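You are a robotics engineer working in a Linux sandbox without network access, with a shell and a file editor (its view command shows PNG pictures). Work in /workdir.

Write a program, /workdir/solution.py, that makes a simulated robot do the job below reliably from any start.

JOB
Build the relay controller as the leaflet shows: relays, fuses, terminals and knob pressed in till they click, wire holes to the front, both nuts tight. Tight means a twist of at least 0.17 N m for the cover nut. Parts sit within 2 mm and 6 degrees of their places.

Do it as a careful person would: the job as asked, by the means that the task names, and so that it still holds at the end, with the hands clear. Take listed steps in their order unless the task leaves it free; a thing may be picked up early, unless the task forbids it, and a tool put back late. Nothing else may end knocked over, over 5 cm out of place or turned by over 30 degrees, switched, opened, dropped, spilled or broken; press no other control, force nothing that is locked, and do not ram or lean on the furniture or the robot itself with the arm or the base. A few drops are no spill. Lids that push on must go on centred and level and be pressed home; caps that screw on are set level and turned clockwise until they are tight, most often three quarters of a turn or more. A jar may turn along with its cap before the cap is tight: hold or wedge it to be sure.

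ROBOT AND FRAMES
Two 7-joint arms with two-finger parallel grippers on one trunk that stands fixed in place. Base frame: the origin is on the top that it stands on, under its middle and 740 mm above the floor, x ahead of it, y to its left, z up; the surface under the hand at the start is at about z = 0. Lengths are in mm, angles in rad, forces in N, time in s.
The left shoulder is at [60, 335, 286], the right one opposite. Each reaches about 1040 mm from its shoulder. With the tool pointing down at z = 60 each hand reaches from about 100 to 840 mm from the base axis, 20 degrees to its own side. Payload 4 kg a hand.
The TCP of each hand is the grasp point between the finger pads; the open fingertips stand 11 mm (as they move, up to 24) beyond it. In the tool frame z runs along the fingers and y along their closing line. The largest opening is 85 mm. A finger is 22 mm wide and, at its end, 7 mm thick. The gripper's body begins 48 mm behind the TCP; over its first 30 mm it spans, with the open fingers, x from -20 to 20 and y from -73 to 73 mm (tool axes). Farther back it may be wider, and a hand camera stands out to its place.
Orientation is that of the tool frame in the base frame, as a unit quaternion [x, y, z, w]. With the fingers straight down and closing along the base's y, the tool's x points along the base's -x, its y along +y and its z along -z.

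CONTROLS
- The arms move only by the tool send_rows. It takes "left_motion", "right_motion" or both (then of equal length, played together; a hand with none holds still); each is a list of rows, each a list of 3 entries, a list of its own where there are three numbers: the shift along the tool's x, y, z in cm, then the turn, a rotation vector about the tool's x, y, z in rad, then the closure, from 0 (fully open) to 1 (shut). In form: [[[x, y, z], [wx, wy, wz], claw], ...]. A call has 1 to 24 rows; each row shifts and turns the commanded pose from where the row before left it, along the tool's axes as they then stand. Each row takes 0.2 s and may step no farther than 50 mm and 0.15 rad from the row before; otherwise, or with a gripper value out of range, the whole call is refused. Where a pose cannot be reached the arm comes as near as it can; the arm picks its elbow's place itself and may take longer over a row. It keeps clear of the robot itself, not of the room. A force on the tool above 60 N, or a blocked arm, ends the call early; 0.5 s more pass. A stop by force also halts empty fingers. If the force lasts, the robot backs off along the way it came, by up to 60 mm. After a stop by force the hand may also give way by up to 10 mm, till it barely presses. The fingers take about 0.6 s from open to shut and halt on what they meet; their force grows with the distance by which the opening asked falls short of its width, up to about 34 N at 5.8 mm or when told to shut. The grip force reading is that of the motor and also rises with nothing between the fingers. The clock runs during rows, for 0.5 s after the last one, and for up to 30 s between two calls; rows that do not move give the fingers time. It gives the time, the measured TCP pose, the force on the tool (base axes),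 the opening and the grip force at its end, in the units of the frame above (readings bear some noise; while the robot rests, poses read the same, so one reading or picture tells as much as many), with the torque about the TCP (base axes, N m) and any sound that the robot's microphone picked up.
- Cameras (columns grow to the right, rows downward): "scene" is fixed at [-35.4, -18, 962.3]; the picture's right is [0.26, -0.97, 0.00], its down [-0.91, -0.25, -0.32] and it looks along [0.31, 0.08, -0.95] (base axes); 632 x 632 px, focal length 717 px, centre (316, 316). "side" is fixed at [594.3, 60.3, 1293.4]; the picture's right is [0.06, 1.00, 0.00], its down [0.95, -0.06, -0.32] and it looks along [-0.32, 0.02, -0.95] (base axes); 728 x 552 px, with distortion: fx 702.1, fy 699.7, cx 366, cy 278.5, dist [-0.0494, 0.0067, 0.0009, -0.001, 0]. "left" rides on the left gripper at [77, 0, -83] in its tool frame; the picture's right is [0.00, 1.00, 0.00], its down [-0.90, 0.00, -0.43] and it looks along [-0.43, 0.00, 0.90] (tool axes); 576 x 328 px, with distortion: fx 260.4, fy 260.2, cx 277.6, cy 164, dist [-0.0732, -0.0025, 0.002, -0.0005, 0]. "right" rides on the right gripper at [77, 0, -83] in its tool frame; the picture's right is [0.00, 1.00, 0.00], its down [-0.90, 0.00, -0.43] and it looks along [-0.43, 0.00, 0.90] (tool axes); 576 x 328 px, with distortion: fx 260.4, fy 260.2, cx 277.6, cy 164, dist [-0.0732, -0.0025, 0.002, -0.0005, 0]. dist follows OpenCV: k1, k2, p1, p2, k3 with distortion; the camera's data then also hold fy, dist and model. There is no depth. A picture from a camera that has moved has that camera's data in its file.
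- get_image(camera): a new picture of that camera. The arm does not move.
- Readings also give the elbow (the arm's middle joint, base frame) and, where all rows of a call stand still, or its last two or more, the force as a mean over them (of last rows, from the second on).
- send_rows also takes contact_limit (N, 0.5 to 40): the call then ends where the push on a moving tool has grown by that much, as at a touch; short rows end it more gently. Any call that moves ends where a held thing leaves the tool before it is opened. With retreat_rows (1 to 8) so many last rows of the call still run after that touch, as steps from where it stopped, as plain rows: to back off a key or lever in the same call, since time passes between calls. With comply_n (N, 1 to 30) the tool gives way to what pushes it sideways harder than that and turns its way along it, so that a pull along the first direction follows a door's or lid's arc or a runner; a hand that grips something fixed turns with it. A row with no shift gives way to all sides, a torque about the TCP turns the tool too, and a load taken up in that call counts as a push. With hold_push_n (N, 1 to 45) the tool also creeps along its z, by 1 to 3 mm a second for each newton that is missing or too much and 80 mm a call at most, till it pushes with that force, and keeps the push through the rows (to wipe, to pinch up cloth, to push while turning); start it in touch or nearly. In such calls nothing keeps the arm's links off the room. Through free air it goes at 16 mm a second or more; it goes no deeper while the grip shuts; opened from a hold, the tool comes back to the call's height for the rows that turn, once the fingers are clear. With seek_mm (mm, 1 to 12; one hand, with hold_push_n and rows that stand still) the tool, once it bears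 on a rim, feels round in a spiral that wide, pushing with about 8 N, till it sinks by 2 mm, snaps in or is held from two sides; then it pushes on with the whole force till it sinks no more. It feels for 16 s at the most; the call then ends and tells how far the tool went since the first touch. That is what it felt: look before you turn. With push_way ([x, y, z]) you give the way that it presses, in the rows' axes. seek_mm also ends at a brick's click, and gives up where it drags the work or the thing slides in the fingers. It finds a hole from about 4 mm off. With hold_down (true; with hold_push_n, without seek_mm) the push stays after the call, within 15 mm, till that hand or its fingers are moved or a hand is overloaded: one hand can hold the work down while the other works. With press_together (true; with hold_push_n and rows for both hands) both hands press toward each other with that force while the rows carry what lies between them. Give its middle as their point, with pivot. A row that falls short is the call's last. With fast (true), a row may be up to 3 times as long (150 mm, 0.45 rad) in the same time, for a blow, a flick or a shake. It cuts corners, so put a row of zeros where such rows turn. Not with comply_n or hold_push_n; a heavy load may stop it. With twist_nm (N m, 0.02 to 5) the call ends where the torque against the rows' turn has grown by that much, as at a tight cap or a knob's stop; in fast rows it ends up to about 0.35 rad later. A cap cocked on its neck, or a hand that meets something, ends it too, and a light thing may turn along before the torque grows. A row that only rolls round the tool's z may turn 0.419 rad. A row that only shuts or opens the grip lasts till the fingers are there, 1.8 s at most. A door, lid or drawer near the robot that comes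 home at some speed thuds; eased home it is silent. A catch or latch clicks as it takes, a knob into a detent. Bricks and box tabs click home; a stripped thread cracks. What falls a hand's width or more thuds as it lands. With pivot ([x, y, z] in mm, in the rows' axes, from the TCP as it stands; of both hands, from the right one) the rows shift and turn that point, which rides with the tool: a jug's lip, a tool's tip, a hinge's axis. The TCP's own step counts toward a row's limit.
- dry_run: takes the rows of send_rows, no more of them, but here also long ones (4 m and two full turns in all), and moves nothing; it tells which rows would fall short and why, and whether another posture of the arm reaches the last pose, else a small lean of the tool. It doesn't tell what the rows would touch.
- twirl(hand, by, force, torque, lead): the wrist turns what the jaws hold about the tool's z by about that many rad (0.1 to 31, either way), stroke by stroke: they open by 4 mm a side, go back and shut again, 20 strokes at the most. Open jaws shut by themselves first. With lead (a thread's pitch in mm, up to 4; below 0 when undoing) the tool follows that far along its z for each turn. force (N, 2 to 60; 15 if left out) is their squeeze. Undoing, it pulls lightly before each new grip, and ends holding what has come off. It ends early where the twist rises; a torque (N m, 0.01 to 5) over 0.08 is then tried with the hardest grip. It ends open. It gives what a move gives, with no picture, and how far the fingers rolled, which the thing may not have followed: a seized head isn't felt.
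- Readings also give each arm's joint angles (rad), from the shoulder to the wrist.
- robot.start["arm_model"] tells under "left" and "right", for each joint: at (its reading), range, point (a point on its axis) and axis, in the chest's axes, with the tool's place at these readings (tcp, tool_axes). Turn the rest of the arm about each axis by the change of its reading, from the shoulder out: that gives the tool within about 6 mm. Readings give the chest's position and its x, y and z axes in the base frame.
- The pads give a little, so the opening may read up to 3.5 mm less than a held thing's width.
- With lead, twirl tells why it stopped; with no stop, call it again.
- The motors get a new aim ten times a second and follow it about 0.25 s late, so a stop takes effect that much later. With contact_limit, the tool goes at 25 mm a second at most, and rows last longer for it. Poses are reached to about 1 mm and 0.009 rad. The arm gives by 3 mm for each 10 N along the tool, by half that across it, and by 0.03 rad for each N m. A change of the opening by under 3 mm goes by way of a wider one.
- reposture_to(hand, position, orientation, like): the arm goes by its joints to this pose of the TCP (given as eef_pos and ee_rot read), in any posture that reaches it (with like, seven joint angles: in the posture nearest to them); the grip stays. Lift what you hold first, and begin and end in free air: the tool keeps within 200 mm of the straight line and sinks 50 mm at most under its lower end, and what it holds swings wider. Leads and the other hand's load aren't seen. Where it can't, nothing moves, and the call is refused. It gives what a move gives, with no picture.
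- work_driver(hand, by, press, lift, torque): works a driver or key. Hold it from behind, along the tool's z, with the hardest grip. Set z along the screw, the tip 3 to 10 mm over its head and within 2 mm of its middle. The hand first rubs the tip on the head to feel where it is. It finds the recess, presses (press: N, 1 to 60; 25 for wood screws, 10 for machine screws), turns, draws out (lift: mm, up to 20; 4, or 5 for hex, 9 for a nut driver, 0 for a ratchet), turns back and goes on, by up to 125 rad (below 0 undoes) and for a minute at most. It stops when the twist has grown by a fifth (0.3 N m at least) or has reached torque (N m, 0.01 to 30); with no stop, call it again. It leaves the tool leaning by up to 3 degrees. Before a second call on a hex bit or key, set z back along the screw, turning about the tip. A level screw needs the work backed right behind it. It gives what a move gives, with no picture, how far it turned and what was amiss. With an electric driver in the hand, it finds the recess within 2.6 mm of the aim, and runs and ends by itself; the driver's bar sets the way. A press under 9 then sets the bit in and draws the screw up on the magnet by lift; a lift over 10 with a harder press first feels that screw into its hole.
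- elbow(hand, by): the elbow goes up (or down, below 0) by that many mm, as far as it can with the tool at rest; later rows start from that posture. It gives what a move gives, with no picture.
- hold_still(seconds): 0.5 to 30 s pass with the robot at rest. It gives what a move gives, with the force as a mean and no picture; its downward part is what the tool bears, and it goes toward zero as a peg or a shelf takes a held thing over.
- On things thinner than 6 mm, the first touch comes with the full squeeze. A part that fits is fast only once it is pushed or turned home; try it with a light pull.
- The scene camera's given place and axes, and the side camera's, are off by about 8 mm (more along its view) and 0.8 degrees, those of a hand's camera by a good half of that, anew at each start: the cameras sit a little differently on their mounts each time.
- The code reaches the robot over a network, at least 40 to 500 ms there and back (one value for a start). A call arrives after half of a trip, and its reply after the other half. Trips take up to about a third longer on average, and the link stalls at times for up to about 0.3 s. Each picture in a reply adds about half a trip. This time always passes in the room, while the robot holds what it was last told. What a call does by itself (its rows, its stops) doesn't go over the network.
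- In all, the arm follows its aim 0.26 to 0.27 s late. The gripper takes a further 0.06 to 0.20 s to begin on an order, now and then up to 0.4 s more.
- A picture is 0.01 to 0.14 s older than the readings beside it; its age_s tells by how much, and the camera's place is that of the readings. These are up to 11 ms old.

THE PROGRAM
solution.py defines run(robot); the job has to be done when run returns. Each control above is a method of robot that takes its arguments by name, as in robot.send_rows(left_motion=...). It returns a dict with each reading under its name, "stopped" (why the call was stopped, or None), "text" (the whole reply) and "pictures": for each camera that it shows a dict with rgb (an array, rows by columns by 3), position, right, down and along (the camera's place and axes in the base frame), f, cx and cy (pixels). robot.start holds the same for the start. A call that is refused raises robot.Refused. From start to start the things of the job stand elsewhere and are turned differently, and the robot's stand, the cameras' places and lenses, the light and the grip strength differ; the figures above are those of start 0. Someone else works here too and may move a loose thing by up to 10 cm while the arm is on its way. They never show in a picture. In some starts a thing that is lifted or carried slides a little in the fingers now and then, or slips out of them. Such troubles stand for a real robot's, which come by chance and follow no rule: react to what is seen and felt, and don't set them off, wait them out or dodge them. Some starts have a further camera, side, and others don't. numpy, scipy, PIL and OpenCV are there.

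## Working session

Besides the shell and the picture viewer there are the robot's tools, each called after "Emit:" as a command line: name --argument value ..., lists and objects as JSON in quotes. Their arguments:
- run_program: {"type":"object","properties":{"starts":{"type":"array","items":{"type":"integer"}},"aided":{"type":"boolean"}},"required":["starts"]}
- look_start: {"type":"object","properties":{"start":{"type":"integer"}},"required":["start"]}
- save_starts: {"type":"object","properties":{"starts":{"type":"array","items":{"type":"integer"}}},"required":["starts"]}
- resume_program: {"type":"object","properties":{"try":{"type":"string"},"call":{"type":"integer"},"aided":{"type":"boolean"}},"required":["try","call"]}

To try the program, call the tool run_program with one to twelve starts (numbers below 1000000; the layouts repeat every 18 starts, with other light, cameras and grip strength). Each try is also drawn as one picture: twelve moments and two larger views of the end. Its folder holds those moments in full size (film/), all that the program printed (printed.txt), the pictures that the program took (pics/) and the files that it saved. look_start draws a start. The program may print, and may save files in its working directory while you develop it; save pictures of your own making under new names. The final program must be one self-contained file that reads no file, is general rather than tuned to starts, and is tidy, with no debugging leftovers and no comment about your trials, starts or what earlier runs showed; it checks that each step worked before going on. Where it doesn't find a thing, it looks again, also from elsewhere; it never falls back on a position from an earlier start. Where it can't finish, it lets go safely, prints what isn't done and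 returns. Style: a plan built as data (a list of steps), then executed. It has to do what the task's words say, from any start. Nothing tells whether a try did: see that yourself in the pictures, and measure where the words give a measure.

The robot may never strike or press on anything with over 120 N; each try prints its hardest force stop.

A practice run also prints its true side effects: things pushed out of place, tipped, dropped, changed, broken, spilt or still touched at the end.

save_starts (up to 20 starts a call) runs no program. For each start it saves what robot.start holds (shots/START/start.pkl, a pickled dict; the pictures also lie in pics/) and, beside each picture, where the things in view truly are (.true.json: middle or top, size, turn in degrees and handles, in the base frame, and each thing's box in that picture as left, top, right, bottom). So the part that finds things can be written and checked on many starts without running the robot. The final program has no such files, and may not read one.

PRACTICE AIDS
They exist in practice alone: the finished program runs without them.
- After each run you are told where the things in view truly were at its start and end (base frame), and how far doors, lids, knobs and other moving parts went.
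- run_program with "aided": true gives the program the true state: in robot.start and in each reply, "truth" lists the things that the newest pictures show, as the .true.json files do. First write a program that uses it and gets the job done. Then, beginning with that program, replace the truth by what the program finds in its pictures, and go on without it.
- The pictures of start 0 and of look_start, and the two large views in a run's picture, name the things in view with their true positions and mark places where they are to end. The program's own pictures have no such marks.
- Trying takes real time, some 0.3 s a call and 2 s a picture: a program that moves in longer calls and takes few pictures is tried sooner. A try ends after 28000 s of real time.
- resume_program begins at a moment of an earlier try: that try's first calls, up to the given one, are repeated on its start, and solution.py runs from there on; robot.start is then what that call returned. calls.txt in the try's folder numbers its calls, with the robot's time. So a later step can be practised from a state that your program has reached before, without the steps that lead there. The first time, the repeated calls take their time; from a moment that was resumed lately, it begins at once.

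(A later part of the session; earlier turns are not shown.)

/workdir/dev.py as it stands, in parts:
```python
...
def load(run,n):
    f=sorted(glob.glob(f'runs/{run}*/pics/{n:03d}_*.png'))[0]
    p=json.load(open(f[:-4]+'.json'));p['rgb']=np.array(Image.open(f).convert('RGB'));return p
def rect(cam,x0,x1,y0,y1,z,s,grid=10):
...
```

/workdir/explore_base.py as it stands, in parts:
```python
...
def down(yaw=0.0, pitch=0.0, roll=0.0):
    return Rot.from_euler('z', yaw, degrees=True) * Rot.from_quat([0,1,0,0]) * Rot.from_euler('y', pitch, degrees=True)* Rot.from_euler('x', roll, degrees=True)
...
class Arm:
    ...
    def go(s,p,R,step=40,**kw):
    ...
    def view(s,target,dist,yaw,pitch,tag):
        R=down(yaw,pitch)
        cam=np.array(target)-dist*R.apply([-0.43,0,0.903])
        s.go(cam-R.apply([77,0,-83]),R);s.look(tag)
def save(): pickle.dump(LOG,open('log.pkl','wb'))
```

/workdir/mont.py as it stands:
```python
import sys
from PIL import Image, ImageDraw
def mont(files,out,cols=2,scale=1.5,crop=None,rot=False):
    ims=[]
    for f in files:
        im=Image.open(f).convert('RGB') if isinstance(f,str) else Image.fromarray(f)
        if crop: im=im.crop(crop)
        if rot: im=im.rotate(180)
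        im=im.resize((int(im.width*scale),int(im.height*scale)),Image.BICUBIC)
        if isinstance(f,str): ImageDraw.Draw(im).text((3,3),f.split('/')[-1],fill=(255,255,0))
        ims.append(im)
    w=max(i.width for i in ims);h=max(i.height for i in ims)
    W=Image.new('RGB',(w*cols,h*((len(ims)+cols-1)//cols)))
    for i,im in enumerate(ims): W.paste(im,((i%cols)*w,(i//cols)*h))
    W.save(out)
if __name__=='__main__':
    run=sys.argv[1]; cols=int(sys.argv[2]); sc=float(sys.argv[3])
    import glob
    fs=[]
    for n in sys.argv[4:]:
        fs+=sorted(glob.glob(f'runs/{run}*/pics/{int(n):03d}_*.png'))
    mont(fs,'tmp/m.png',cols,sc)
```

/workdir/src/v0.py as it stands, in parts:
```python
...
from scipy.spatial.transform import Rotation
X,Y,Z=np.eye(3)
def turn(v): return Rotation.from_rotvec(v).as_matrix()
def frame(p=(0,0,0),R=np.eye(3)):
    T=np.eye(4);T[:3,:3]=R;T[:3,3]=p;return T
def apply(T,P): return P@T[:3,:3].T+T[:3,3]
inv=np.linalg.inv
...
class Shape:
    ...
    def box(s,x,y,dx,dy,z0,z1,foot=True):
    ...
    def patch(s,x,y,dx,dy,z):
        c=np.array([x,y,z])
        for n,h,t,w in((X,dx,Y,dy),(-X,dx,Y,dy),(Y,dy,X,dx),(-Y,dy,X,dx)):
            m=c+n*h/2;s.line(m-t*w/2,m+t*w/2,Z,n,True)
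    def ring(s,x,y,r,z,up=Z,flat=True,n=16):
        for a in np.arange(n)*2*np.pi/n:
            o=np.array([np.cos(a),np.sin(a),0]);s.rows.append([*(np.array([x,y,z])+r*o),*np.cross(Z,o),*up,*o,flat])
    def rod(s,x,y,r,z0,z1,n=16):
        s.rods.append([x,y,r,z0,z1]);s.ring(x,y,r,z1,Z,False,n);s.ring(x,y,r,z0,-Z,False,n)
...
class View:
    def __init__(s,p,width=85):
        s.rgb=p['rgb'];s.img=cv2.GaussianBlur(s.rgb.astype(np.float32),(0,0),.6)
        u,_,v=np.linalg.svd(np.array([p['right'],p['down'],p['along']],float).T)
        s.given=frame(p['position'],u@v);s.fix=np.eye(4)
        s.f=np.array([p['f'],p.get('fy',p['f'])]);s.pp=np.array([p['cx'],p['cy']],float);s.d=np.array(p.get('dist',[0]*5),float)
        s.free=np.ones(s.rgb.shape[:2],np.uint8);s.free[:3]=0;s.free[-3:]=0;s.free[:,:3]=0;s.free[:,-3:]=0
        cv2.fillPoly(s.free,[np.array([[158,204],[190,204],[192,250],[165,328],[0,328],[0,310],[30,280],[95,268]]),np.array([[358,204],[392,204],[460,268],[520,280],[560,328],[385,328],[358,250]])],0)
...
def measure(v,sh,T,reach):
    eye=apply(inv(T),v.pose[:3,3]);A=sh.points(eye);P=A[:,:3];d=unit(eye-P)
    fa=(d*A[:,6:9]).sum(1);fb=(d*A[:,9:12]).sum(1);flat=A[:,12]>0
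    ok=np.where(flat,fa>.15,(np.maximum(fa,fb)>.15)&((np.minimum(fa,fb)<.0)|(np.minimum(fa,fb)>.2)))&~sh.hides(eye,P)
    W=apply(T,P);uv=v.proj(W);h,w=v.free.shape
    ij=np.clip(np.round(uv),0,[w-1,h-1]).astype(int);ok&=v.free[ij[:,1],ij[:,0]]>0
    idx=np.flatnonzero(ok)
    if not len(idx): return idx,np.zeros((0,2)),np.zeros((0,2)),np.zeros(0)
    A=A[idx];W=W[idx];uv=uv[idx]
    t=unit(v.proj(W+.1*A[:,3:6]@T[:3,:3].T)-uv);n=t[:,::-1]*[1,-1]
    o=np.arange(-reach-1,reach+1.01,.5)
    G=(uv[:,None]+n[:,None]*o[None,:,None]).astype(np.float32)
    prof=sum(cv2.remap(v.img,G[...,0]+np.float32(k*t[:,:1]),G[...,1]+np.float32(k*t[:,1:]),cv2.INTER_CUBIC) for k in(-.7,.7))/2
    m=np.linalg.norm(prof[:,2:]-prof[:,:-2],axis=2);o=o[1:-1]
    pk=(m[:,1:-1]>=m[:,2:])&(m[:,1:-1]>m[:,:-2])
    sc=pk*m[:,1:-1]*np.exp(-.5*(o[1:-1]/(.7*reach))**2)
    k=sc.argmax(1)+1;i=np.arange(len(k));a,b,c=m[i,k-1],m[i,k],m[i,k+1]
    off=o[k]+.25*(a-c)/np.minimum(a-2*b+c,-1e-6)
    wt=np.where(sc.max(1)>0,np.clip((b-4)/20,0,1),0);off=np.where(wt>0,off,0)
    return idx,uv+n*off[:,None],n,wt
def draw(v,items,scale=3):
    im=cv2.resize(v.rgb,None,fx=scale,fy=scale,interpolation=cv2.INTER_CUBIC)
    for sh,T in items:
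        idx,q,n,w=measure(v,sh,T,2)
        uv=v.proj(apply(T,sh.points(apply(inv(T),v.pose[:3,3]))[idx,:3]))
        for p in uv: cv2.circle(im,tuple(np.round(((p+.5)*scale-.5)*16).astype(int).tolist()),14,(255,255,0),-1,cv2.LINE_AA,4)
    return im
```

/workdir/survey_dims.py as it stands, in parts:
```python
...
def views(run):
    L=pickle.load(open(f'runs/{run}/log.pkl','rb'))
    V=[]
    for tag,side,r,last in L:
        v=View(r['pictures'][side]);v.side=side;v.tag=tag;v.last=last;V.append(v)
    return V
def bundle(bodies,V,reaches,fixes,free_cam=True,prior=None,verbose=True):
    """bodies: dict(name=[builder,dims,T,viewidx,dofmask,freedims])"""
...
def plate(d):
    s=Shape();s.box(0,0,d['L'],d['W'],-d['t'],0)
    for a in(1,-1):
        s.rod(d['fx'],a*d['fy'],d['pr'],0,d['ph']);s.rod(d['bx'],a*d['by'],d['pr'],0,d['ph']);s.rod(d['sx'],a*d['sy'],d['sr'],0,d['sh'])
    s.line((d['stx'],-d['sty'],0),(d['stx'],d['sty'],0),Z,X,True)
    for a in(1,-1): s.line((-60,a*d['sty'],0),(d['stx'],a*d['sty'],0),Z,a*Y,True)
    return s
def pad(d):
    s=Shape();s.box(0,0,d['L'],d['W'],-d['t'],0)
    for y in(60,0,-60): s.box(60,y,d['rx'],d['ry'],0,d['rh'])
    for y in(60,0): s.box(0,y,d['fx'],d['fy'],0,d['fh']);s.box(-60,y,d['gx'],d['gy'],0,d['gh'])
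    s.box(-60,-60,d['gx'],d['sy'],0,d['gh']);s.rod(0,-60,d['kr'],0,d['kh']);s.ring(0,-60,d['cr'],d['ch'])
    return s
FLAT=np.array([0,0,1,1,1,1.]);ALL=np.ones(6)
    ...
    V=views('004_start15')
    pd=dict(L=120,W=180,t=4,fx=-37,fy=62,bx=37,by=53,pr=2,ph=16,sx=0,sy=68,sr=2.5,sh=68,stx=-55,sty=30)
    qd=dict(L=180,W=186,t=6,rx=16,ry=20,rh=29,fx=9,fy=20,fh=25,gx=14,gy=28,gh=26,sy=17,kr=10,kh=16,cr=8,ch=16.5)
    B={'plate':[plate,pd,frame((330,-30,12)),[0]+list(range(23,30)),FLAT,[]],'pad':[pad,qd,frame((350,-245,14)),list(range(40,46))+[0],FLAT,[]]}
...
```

View /workdir/tmp/m.png

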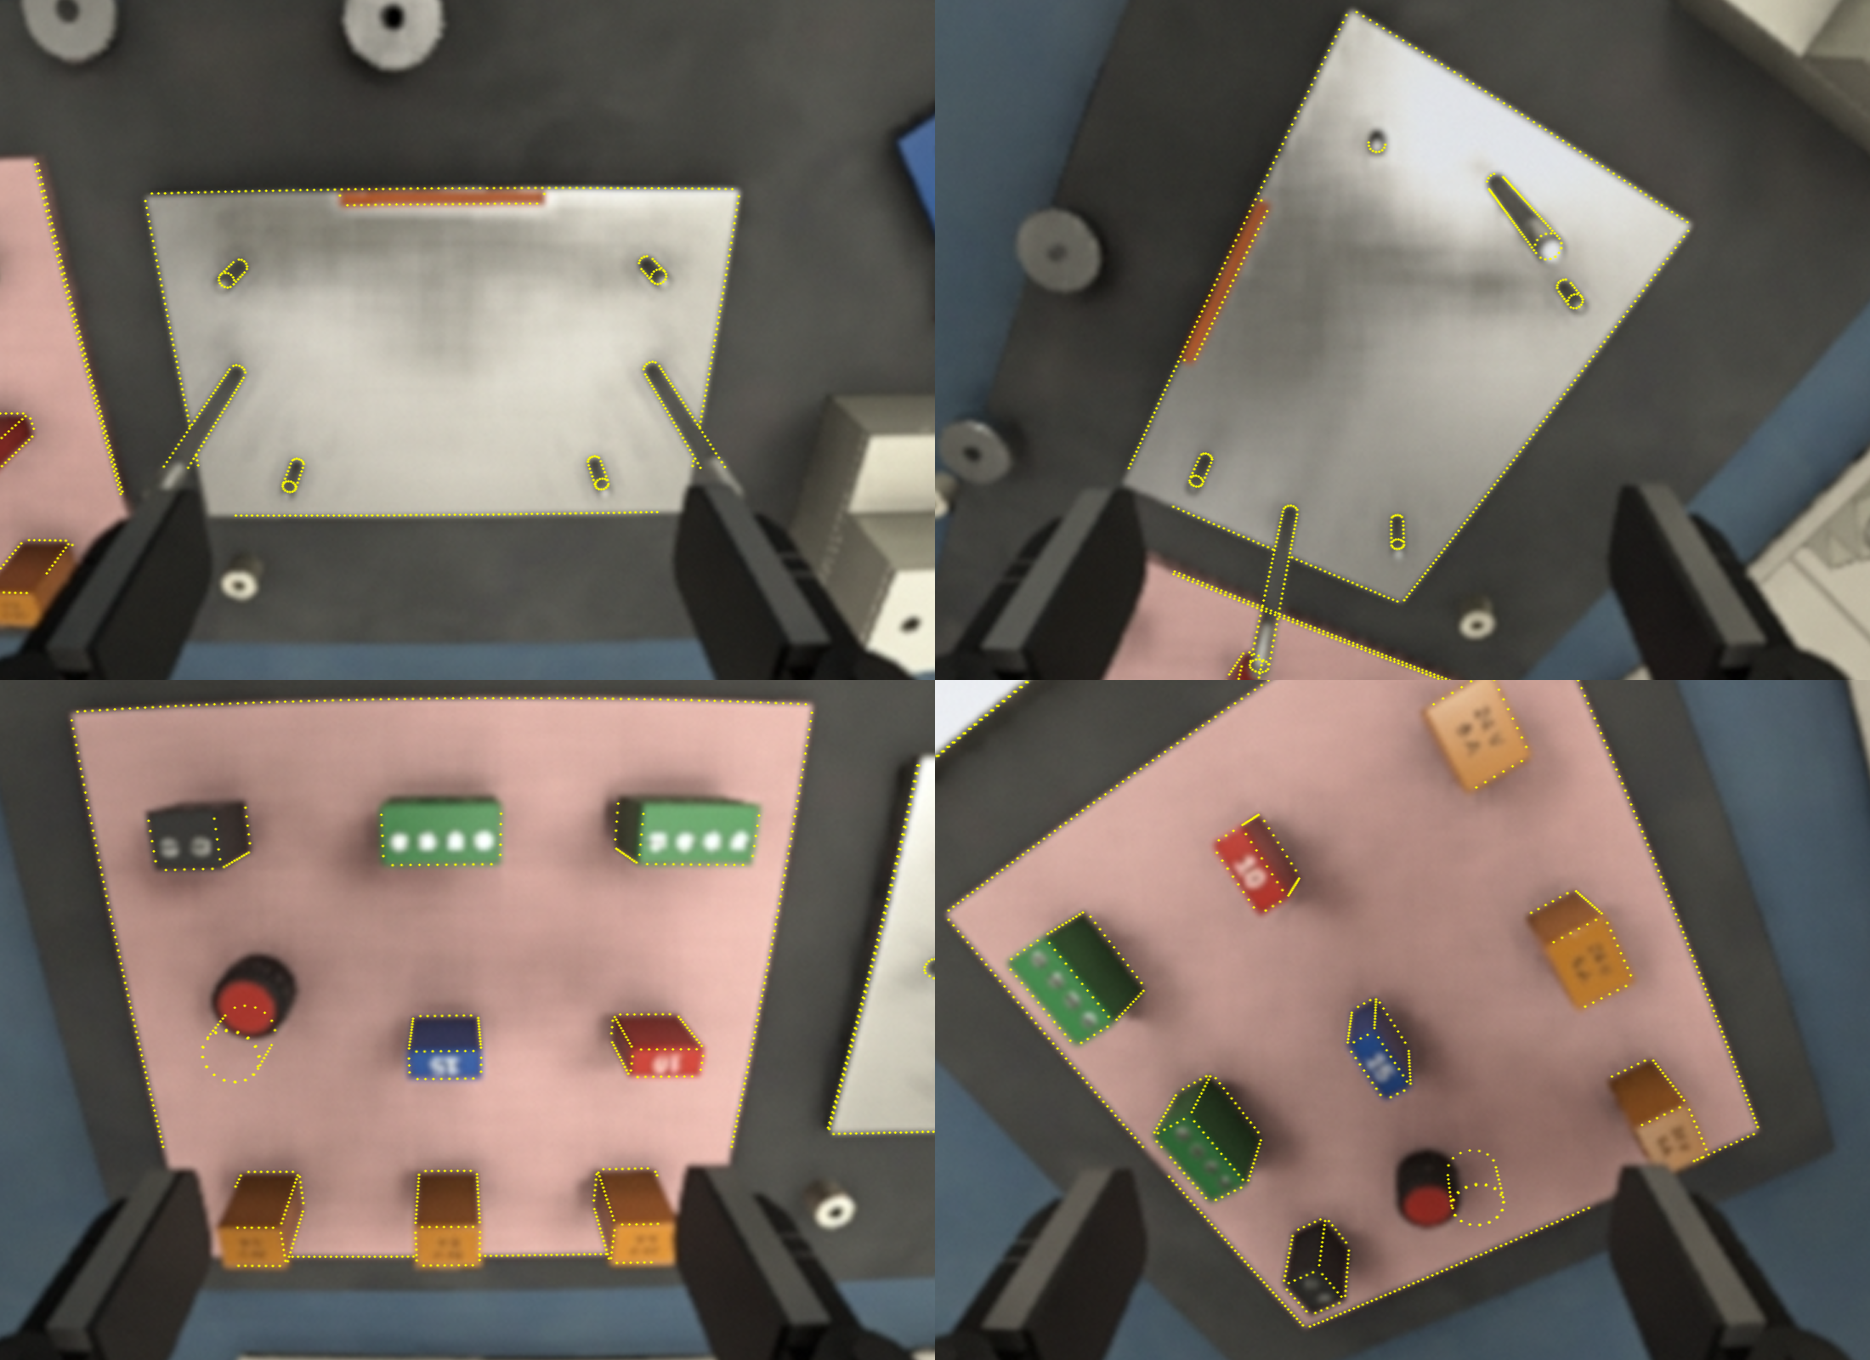

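```bash
cd /workdir; export OMP_NUM_THREADS=1 OPENBLAS_NUM_THREADS=1; python3 - <<'E'
s=open('src/v0.py').read()
s=s.replace("s.img=cv2.GaussianBlur(s.rgb.astype(np.float32),(0,0),.6)","s.img=cv2.GaussianBlur((s.rgb.astype(np.float32)/255)**GAM,(0,0),.6)")
s=s.replace("X,Y,Z=np.eye(3)","X,Y,Z=np.eye(3)\nimport os\nGAM=float(os.environ.get('GAM',2.2))")
s=s.replace("""    m=np.linalg.norm(prof[:,2:]-prof[:,:-2],axis=2);o=o[1:-1]
""","""    m=np.linalg.norm(prof[:,2:]-prof[:,:-2],axis=2);o=o[1:-1]
    pg=255*np.maximum(prof,0)**(1/GAM);mg=np.linalg.norm(pg[:,2:]-pg[:,:-2],axis=2)
""").replace("sc=pk*m[:,1:-1]*","sc=pk*mg[:,1:-1]*").replace("np.clip((b-4)/20,0,1)","np.clip((mg[i,k]-4)/20,0,1)").replace("-1e-6)","-1e-9)")
open('src/v0.py','w').write(s)
s=open('survey_dims.py').read()
s=s.replace(";s.rod(0,-60,d['kr'],0,d['kh']);s.ring(0,-60,d['cr'],d['ch'])","").replace(",kr=10,kh=16,cr=8,ch=16.5","")
s=s.replace("s=Shape();s.box(0,0,d['L'],d['W'],-d['t'],0)","s=Shape();s.patch(0,0,d['L'],d['W'],0)").replace("t=4,","").replace("t=6,","").replace("L=120,W=180","L=117,W=175").replace("W=186","W=190")
open('survey_dims.py','w').write(s)
E
for g in 1.6 2.2; do GAM=$g python3 survey_dims.py | tail -5; done
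```

```text
right [ 2.2  -0.17 -0.41] [-0.29  0.1   0.45]
plate [330.41 -30.83  14.98] [0.   0.   0.04] {'L': 117.03, 'W': 175.14, 'fx': -36.06, 'fy': 62.1, 'bx': 36.06, 'by': 52.18, 'pr': 2.33, 'ph': 19.38, 'sx': -0.01, 'sy': 68.11, 'sr': 2.76, 'sh': 69.63, 'stx': -54.16, 'sty': 29.96}
    res 0:0.22 23:0.27 24:0.25 25:0.26 26:0.24 27:0.24 28:0.25 29:0.23
pad [ 350.4  -245.73   13.79] [0.   0.   0.06] {'L': 179.93, 'W': 189.99, 'rx': 15.47, 'ry': 19.51, 'rh': 28.51, 'fx': 8.49, 'fy': 19.5, 'fh': 24.77, 'gx': 13.84, 'gy': 27.43, 'gh': 25.75, 'sy': 15.96}
    res 40:0.20 41:0.20 42:0.18 43:0.19 44:0.25 45:0.25 0:0.23
right [ 2.23 -0.3  -0.33] [-0.32  0.09  0.46]
plate [330.42 -30.83  14.96] [0.   0.   0.02] {'L': 116.59, 'W': 174.7, 'fx': -36.06, 'fy': 62.07, 'bx': 36.05, 'by': 52.16, 'pr': 2.46, 'ph': 19.2, 'sx': -0.01, 'sy': 68.1, 'sr': 2.9, 'sh': 68.61, 'stx': -54.09, 'sty': 30.07}
    res 0:0.21 23:0.26 24:0.26 25:0.24 26:0.22 27:0.22 28:0.27 29:0.23
pad [ 350.4  -245.72   13.66] [0.   0.   0.04] {'L': 179.61, 'W': 189.66, 'rx': 15.59, 'ry': 19.65, 'rh': 28.6, 'fx': 8.63, 'fy': 19.67, 'fh': 25.0, 'gx': 14.03, 'gy': 27.6, 'gh': 25.99, 'sy': 16.33}
    res 40:0.20 41:0.21 42:0.17 43:0.18 44:0.24 45:0.25 0:0.20
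```

```bash
cd /workdir; export OMP_NUM_THREADS=1 OPENBLAS_NUM_THREADS=1; cat > dims2.py <<'E'
from survey_dims import *
V=views('004_start15')
fx,b15=pickle.load(open('tmp/b15.pkl','rb'))
for nm,bld,vi in(('plate',plate,[0,5,9,11]+list(range(23,30))),('pad',pad,range(40,46))):
  for i in vi:
    B={nm:[bld,b15[nm][0],b15[nm][1],[i],np.array([0,0,1,1,1,0.]),[]]}
    bundle(B,V,[2]*4,fx,False,verbose=False)
    v=V[i];tcp=apply(v.given@inv(frame((77,0,-83),np.array([[0,1,0],[-.9029,0,-.43],[-.43,0,.9029]]).T)),np.zeros(3))
    print(nm,i,B[nm][2][:3,3],Rotation.from_matrix(B[nm][2][:3,:3]).as_rotvec(degrees=True)[2].round(2),'cam-tcp',tcp-v.last['right_eef_pos'])
from dev import rect
class C:
    def __init__(s,v,T): s.rgb=v.rgb;s.v=v;s.T=T
    def proj(s,P): return s.v.proj(apply(s.T,P))
T=frame((248,189,18),turn(Z*np.radians(37)))
mont([rect(C(V[32],T),-55,55,-80,80,0,6),rect(C(V[34],T),-55,55,-80,80,8,6)],'tmp/m.png',2,1)
E
python3 dims2.py
```

```text
plate 0 [330.32 -30.91  14.96] 0.04 cam-tcp [ 0.38 -0.75 -0.21]
plate 5 [330.62 -30.82  14.96] 0.12 cam-tcp [ 1.01 -1.01 -0.49]
plate 9 [330.6  -30.77  14.96] 0.09 cam-tcp [ 0.87 -0.94 -0.32]
plate 11 [330.51 -30.78  14.96] 0.02 cam-tcp [ 0.77 -1.01 -0.22]
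plate 23 [330.6  -30.8   14.96] 0.05 cam-tcp [ 0.94 -0.97  0.25]
plate 24 [330.2  -30.82  14.96] 0.05 cam-tcp [ 0.3  -1.05 -0.3 ]
plate 25 [330.6  -30.93  14.96] 0.01 cam-tcp [ 0.23 -0.81 -0.16]
plate 26 [330.26 -30.97  14.96] 0.07 cam-tcp [ 0.5  -1.19 -0.27]
plate 27 [330.56 -30.66  14.96] 0.18 cam-tcp [ 0.56 -0.98 -0.34]
plate 28 [330.46 -30.58  14.96] -0.05 cam-tcp [ 0.38 -1.16 -0.21]
plate 29 [330.24 -30.78  14.96] 0.01 cam-tcp [ 0.65 -0.8  -0.68]
pad 40 [ 350.49 -245.67   13.66] 0.06 cam-tcp [ 0.82 -0.51 -0.25]
pad 41 [ 350.43 -245.87   13.66] 0.08 cam-tcp [ 1.06 -1.03 -0.43]
pad 42 [ 350.35 -245.65   13.66] -0.0 cam-tcp [ 0.73 -1.08 -0.1 ]
pad 43 [ 350.39 -245.82   13.66] 0.03 cam-tcp [ 0.57 -1.27 -0.6 ]
pad 44 [ 350.3  -245.71   13.66] 0.08 cam-tcp [ 0.13 -1.1  -0.08]
pad 45 [ 350.39 -245.61   13.66] -0.0 cam-tcp [ 0.68 -1.08 -0.61]
```

View /workdir/tmp/m.png

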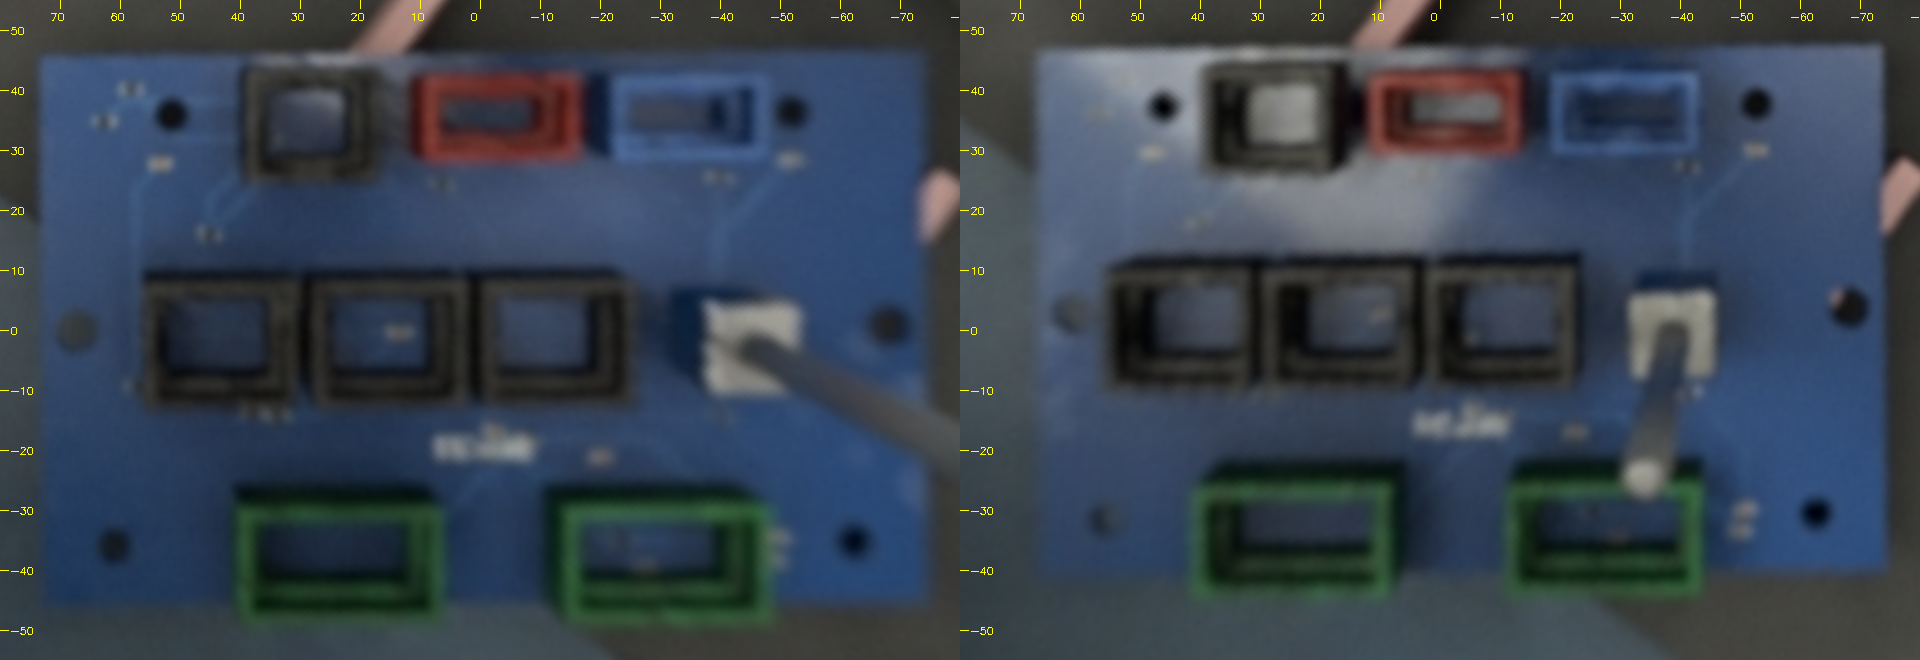

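```bash
cd /workdir; export OMP_NUM_THREADS=1 OPENBLAS_NUM_THREADS=1; cat > dims3.py <<'E'
from survey_dims import *
V=views('004_start15')
fx,b15=pickle.load(open('tmp/b15.pkl','rb'))
def board(d):
    s=Shape(1.5);s.patch(0,0,d['L'],d['W'],0)
    for a in(1,-1):
        s.ring(-36,a*62,d['hr'],0);s.ring(36,a*52,d['hr'],0);s.ring(0,a*68,d['sr'],0)
    for k in('r1','r2','r3'): s.box(d['rx'],d[k],d['rdx'],d['rdy'],0,d['h'])
    for k in('g1','g2'): s.box(d['gx'],d[k],d['gdx'],d['gdy'],0,d['gh'])
    for k in('f1','f2'): s.box(d['fx'],d[k],d['fdx'],d['fdy'],0,d['fh'])
    s.box(d['sx'],d['sy'],d['sdx'],d['sdy'],0,d['gh'])
    s.box(0,d['py'],d['pd'],d['pd'],0,d['ph']);s.rod(0,d['py'],d['pr'],d['ph'],d['top'])
    return s
bd=dict(L=92,W=148,hr=2.7,sr=3.3,rx=0,r1=42,r2=15,r3=-12,rdx=21,rdy=25,h=8,gx=-35,g1=25,g2=-25,gdx=19,gdy=33,gh=8,fx=36,f1=0,f2=-30,fdx=14,fdy=25,fh=8,sx=35,sy=29,sdx=19,sdy=22,py=-38,pd=14,ph=10,pr=3,top=56)
B={'board':[board,bd,frame((248,189,18),turn(Z*np.radians(37))),range(30,40),ALL,[]]}
bundle(B,V,[5,4,3,3],fx,False)
B['board'][5]=list(bd)
bundle(B,V,[3,3,3,2,2,2,2,2,2],fx,False)
def cover(d):
    s=Shape();s.box(0,0,d['L'],d['W'],0,d['h1']);s.box(0,0,d['rl'],d['W'],d['h1'],58)
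    for y in(d['sy'],-d['sy']): s.ring(0,y,d['sr'],58)
    s.ring(0,d['ky'],d['kr'],58);s.patch(0,d['ly'],d['ldx'],d['ldy'],58)
    for y in(d['g1'],d['g2']): s.patch(d['gx'],y,d['gdx'],d['gdy'],d['h1'])
    for y in(d['f1'],d['f2']): s.patch(d['fx'],y,d['fdx'],d['fdy'],d['h1'])
    s.patch(d['sx'],d['sy2'],d['sdx'],d['sdy'],d['h1'])
    return s
cd=dict(L=104,W=160,h1=28,rl=45,sy=68,sr=3.3,ky=-38,kr=3.6,ly=15,ldx=30,ldy=66,g1=26,g2=-26,gx=-35,gdx=17,gdy=31,f1=0,f2=-30,fx=36,fdx=12,fdy=23,sx=35,sy2=29,sdx=17,sdy=20)
fx['left']=np.eye(4)
C={'cover':[cover,cd,frame((396,185,8)),range(46,52),FLAT,[]]}
f2={'left':np.eye(4)}
bundle(C,V,[8,6,5,4,3,3],f2)
C['cover'][5]=list(cd)
bundle(C,V,[4,3,3,3,2,2,2,2,2],f2)
for v in V: v.fix=f2['left'] if v.side=='left' else fx['right']
mont([draw(V[i],[(b[0](b[1]),b[2])])[60:860,300:1400] for i,b in((30,B['board']),(36,B['board']),(47,C['cover']),(50,C['cover']))],'tmp/m.png',2,.85)
E
python3 dims3.py
```

```text
right [ 2.23 -0.3  -0.33] [-0.32  0.09  0.46]
board [248.39 188.31  17.23] [ 0.11 -0.15 37.31] {}
    res 30:0.51 31:0.32 32:0.39 33:0.38 34:0.47 35:0.37 36:0.53 37:0.41 38:0.32 39:0.46
right [ 2.23 -0.3  -0.33] [-0.32  0.09  0.46]
board [248.4  188.22  16.88] [ 0.05  0.05 37.32] {'L': 92.06, 'W': 148.07, 'hr': 2.85, 'sr': 3.52, 'rx': 0.03, 'r1': 43.28, 'r2': 15.82, 'r3': -9.7, 'rdx': 20.74, 'rdy': 25.45, 'h': 8.98, 'gx': -33.99, 'g1': 25.05, 'g2': -25.09, 'gdx': 16.94, 'gdy': 31.0, 'gh': 8.99, 'fx': 36.07, 'f1': 0.08, 'f2': -30.14, 'fdx': 13.98, 'fdy': 24.84, 'fh': 9.18, 'sx': 34.9, 'sy': 30.0, 'sdx': 18.46, 'sdy': 21.8, 'py': -38.25, 'pd': 13.74, 'ph': 11.83, 'pr': 2.98, 'top': 57.0}
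    res 30:0.31 31:0.19 32:0.23 33:0.19 34:0.25 35:0.36 36:0.27 37:0.17 38:0.27 39:0.29
left [-9.2   1.43  1.65] [ 0.39  3.69 -0.84]
cover [395.3  185.53   9.01] [0.   0.   0.83] {}
    res 46:0.53 47:0.76 48:1.54 49:1.85 50:0.82 51:1.32
left [ 4.95 -1.58  1.43] [-0.49  0.61  0.1 ]
cover [395.46 185.98   8.61] [ 0.    0.   -0.02] {'L': 105.86, 'W': 163.43, 'h1': 28.2, 'rl': 45.85, 'sy': 69.48, 'sr': 3.62, 'ky': -38.85, 'kr': 4.05, 'ly': 16.3, 'ldx': 31.03, 'ldy': 67.72, 'g1': 26.53, 'g2': -26.59, 'gx': -35.76, 'gdx': 17.63, 'gdy': 31.98, 'f1': -0.04, 'f2': -30.6, 'fx': 36.61, 'fdx': 12.55, 'fdy': 23.71, 'sx': 35.84, 'sy2': 30.62, 'sdx': 17.67, 'sdy': 20.74}
    res 46:0.17 47:0.17 48:0.45 49:0.28 50:0.14 51:0.19
```

View /workdir/tmp/m.png

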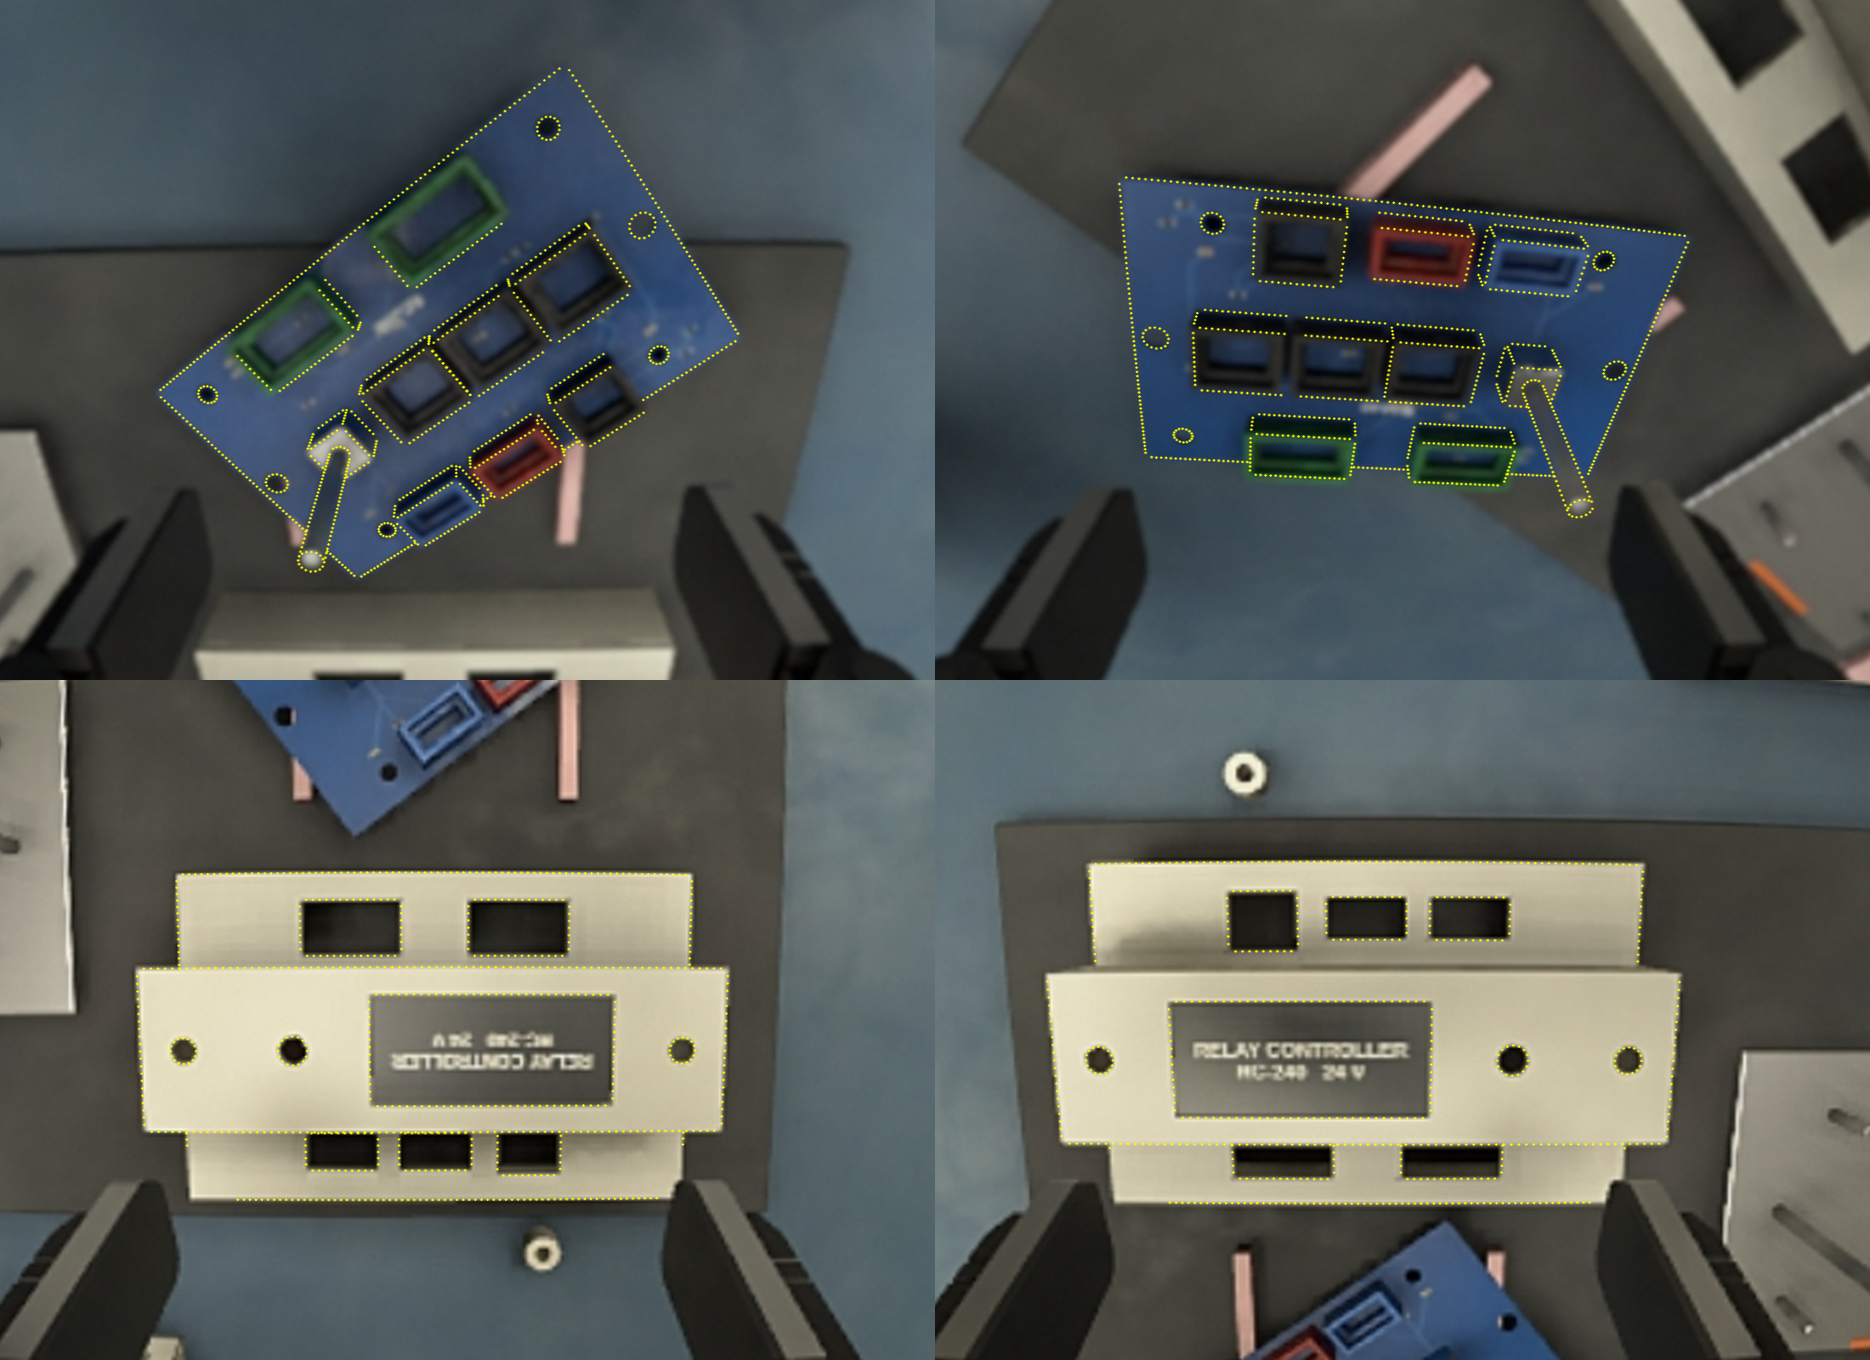

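```bash
cd /workdir; export OMP_NUM_THREADS=1 OPENBLAS_NUM_THREADS=1; cat > dims4.py <<'E'
from survey_dims import *
from dev import rect
V=views('004_start15')
fx,b15=pickle.load(open('tmp/b15.pkl','rb'))
for v in V: v.fix=fx['right']
class C:
    def __init__(s,v,T): s.rgb=v.rgb;s.v=v;s.T=T
    def proj(s,P): return s.v.proj(apply(s.T,P))
T=frame((248.4,188.22,17.0),turn(Z*np.radians(37.32)))
ims=[]
for z in(9,0):
    A=np.mean([(rect(C(V[i],T),-50,50,-80,80,z,8,1000)/255.)**2.2 for i in range(30,40)],0)
    if z==9:
        def edges(p,o,nm):
            d=np.linalg.norm(np.gradient(p,axis=0),axis=1);k=[i for i in range(1,len(d)-1) if d[i]>d[i-1] and d[i]>=d[i+1] and d[i]>.25*d.max()]
            print(nm,np.round(o-np.array(k)/8,1))
        for x in(0,-35,36): r=int((50-x)*8);edges(A[r-12:r+12].mean(0),80,f'row x={x}')
        for y in(43,16,26,-26,0,-30,30): r=int((80-y)*8);edges(A[:,r-30:r+30].mean(1),50,f'col y={y}')
    ims.append((np.clip(A*3,0,1)**(1/2.2)*255).astype(np.uint8))
mont(ims,'tmp/m.png',1,.9)
E
python3 dims4.py
```

```text
row x=0 [78.8 78.5 78.1 77.9]
row x=-35 [ 72.1  71.4  62.5  61.9  56.9  56.5  43.8  42.4  40.6  14.5  11.8   9.8  -4.8  -5.4  -6.   -6.4  -6.9  -7.4  -8.   -9.6 -12.  -40.5 -42.5 -66.5 -67.8 -68.1 -68.8 -69.8
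 -70.5]
row x=36 [ 73.5  72.9  70.9  53.2  52.6  52.   41.4  40.1  39.5  12.2  10.4 -10.2 -12.4 -17.6 -19.9 -40.2 -42.6 -52.5]
col y=43 [ 49.5  47.4  25.8  25.5  25.   17.   16.6  16.1  15.5  15.   14.1  13.9  12.9  11.    8.9   6.4  -5.8 -10.2 -24.  -26.  -27.8]
col y=16 [ 48.4  44.6  44.4  42.6  41.6  41.2  40.4  40.1  26.9  26.2  26.   16.1  15.5  13.2  10.9   9.5   6.4  -1.5  -5.9  -8.9  -9.6 -10.5 -25.8 -27.9 -42.5 -44.5]
col y=26 [ 47.   45.2  42.8  40.9  32.   27.1  25.   13.4  12.8  10.9   8.6 -10.2 -17.8 -18.1 -19.6 -20.6 -23.8 -25.8 -27.9 -42.5 -44.5]
col y=-26 [ 43.   40.9  31.4  29.4 -25.6 -27.9 -42.2 -44.4]
col y=0 [48.5 47.6 47.4]
col y=-30 [ 43.   40.9  31.5  29.5   6.2 -25.8 -27.9 -42.4]
col y=30 [ 47.1  45.2  42.8  40.9  29.4  27.4  25.1  13.4  13.   10.6   8.8   8.2 -10.1 -18.1 -18.4 -19.  -19.8 -20.  -20.6 -23.8 -25.9 -27.9 -42.5 -44.5]
```

View /workdir/tmp/m.png

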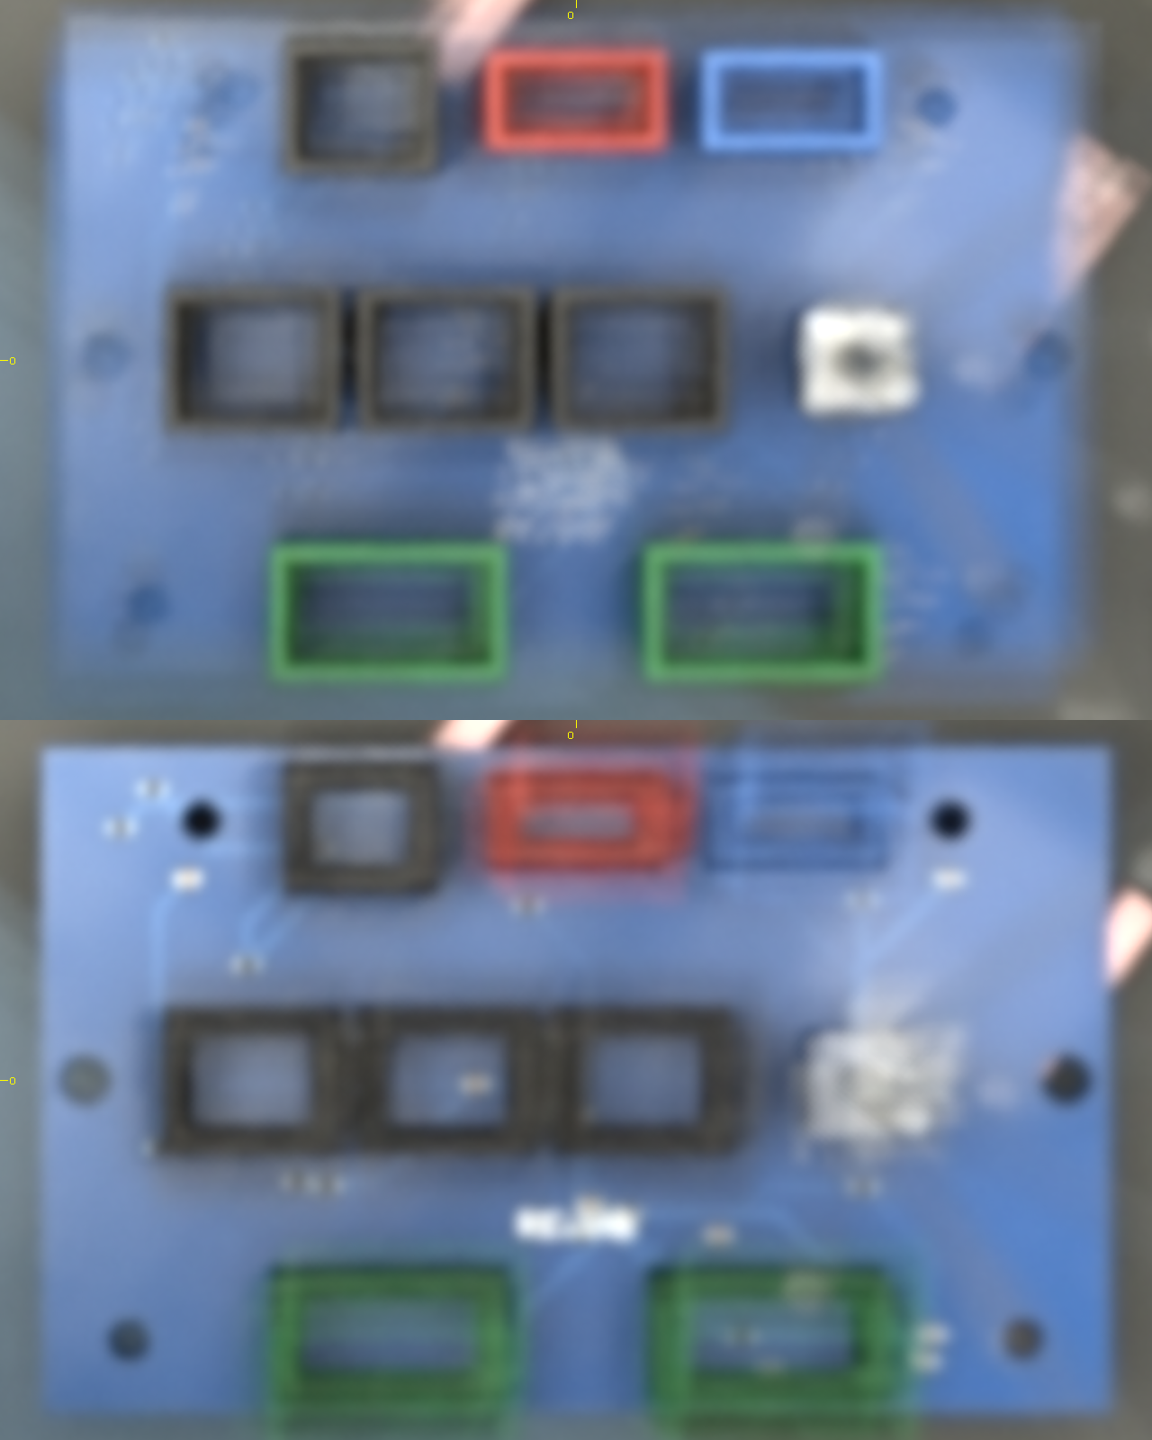

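```bash
cd /workdir; export OMP_NUM_THREADS=1 OPENBLAS_NUM_THREADS=1; cat >> dims4.py <<'E'
A=np.mean([(rect(C(V[i],T),-50,50,-80,80,9,8,1000)/255.)**2.2 for i in range(30,40)],0)
from scipy.signal import find_peaks
def ridge(p,o,nm):
    p=cv2.GaussianBlur(p[:,None],(0,0),1.5)[:,0]
    k,_=find_peaks(p,prominence=.0015);print(nm,np.round(o-k/8,1))
W=np.array([1,.3,-.35])
ridge(A[400-40:400+40].mean(0)@W,80,'relay y')
r=int(15*8);ridge(A[r-30:r+30].mean(0)@W,80,'back y')
for y in(45,18,-9,30): r=int((80-y)*8);ridge(A[:,r-40:r+40].mean(1)@W,50,f'x at {y}')
E
python3 dims4.py | tail -6; cat explore_base.py > solution.py; cat >> solution.py <<'E'
def run(robot):
    L=Arm(robot,'left');R=Arm(robot,'right')
    T=robot.start['truth']
    odd=[t for t in T if t['tilt']>45 and t['name']!='spacer'][0]
    L.go([350,330,330],down())
    c=odd['centre']
    R.go([330,-100,200],down())
    for yaw,pitch,d in [(0,0,150),(0,25,170),(-45,-10,150),(-90,0,150),(-135,-10,150),(-180,-10,150),(-225,-10,150)]:
        R.view(c,d,yaw,pitch,'odd')
    R.go([330,-100,200],down(-120));R.go([330,-100,200],down())
    n=[t for t in T if t['name']=='cover nut'][-1]['centre']
    for yaw,pitch,d in [(0,0,140),(0,20,160),(-60,-20,150)]:
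        R.view(n,d,yaw,pitch,'nut')
    R.go([330,-100,200],down())
    for yaw,pitch,d in [(0,0,140),(-60,-20,160),(-90,20,160)]:
        R.view([350,-205,25],d,yaw,pitch,'knob')
    R.go([330,-100,200],down())
    for yaw,pitch,d in [(0,0,150),(-60,-20,160)]:
        R.view([330,2,70],d,yaw,pitch,'stud')
    save()
E
```

```text
relay y [ 78.5  69.6  58.9  41.   37.   34.2  29.2  17.    6.9   2.2 -10.4 -20.4 -34.4 -43.9 -55.8]
back y [ 69.   62.1  53.5  41.6  23.1  11.2  -0.8 -11.  -18.8 -30.4 -46.4 -54.2 -70. ]
x at 45 [ 45.8  30.8  15.4   9.5   4.2  -4.  -10.2 -27.2 -43.2]
x at 18 [ 49.   46.4  24.1   9.4  -0.4  -4.8  -9.4 -20.  -26.9 -43.5]
x at -9 [ 41.8  30.6   9.5   5.   -9.4 -15.2 -27.  -43.6]
x at 30 [ 46.1  38.1  26.8   9.4   0.8 -11.  -26.9 -43.6]
```

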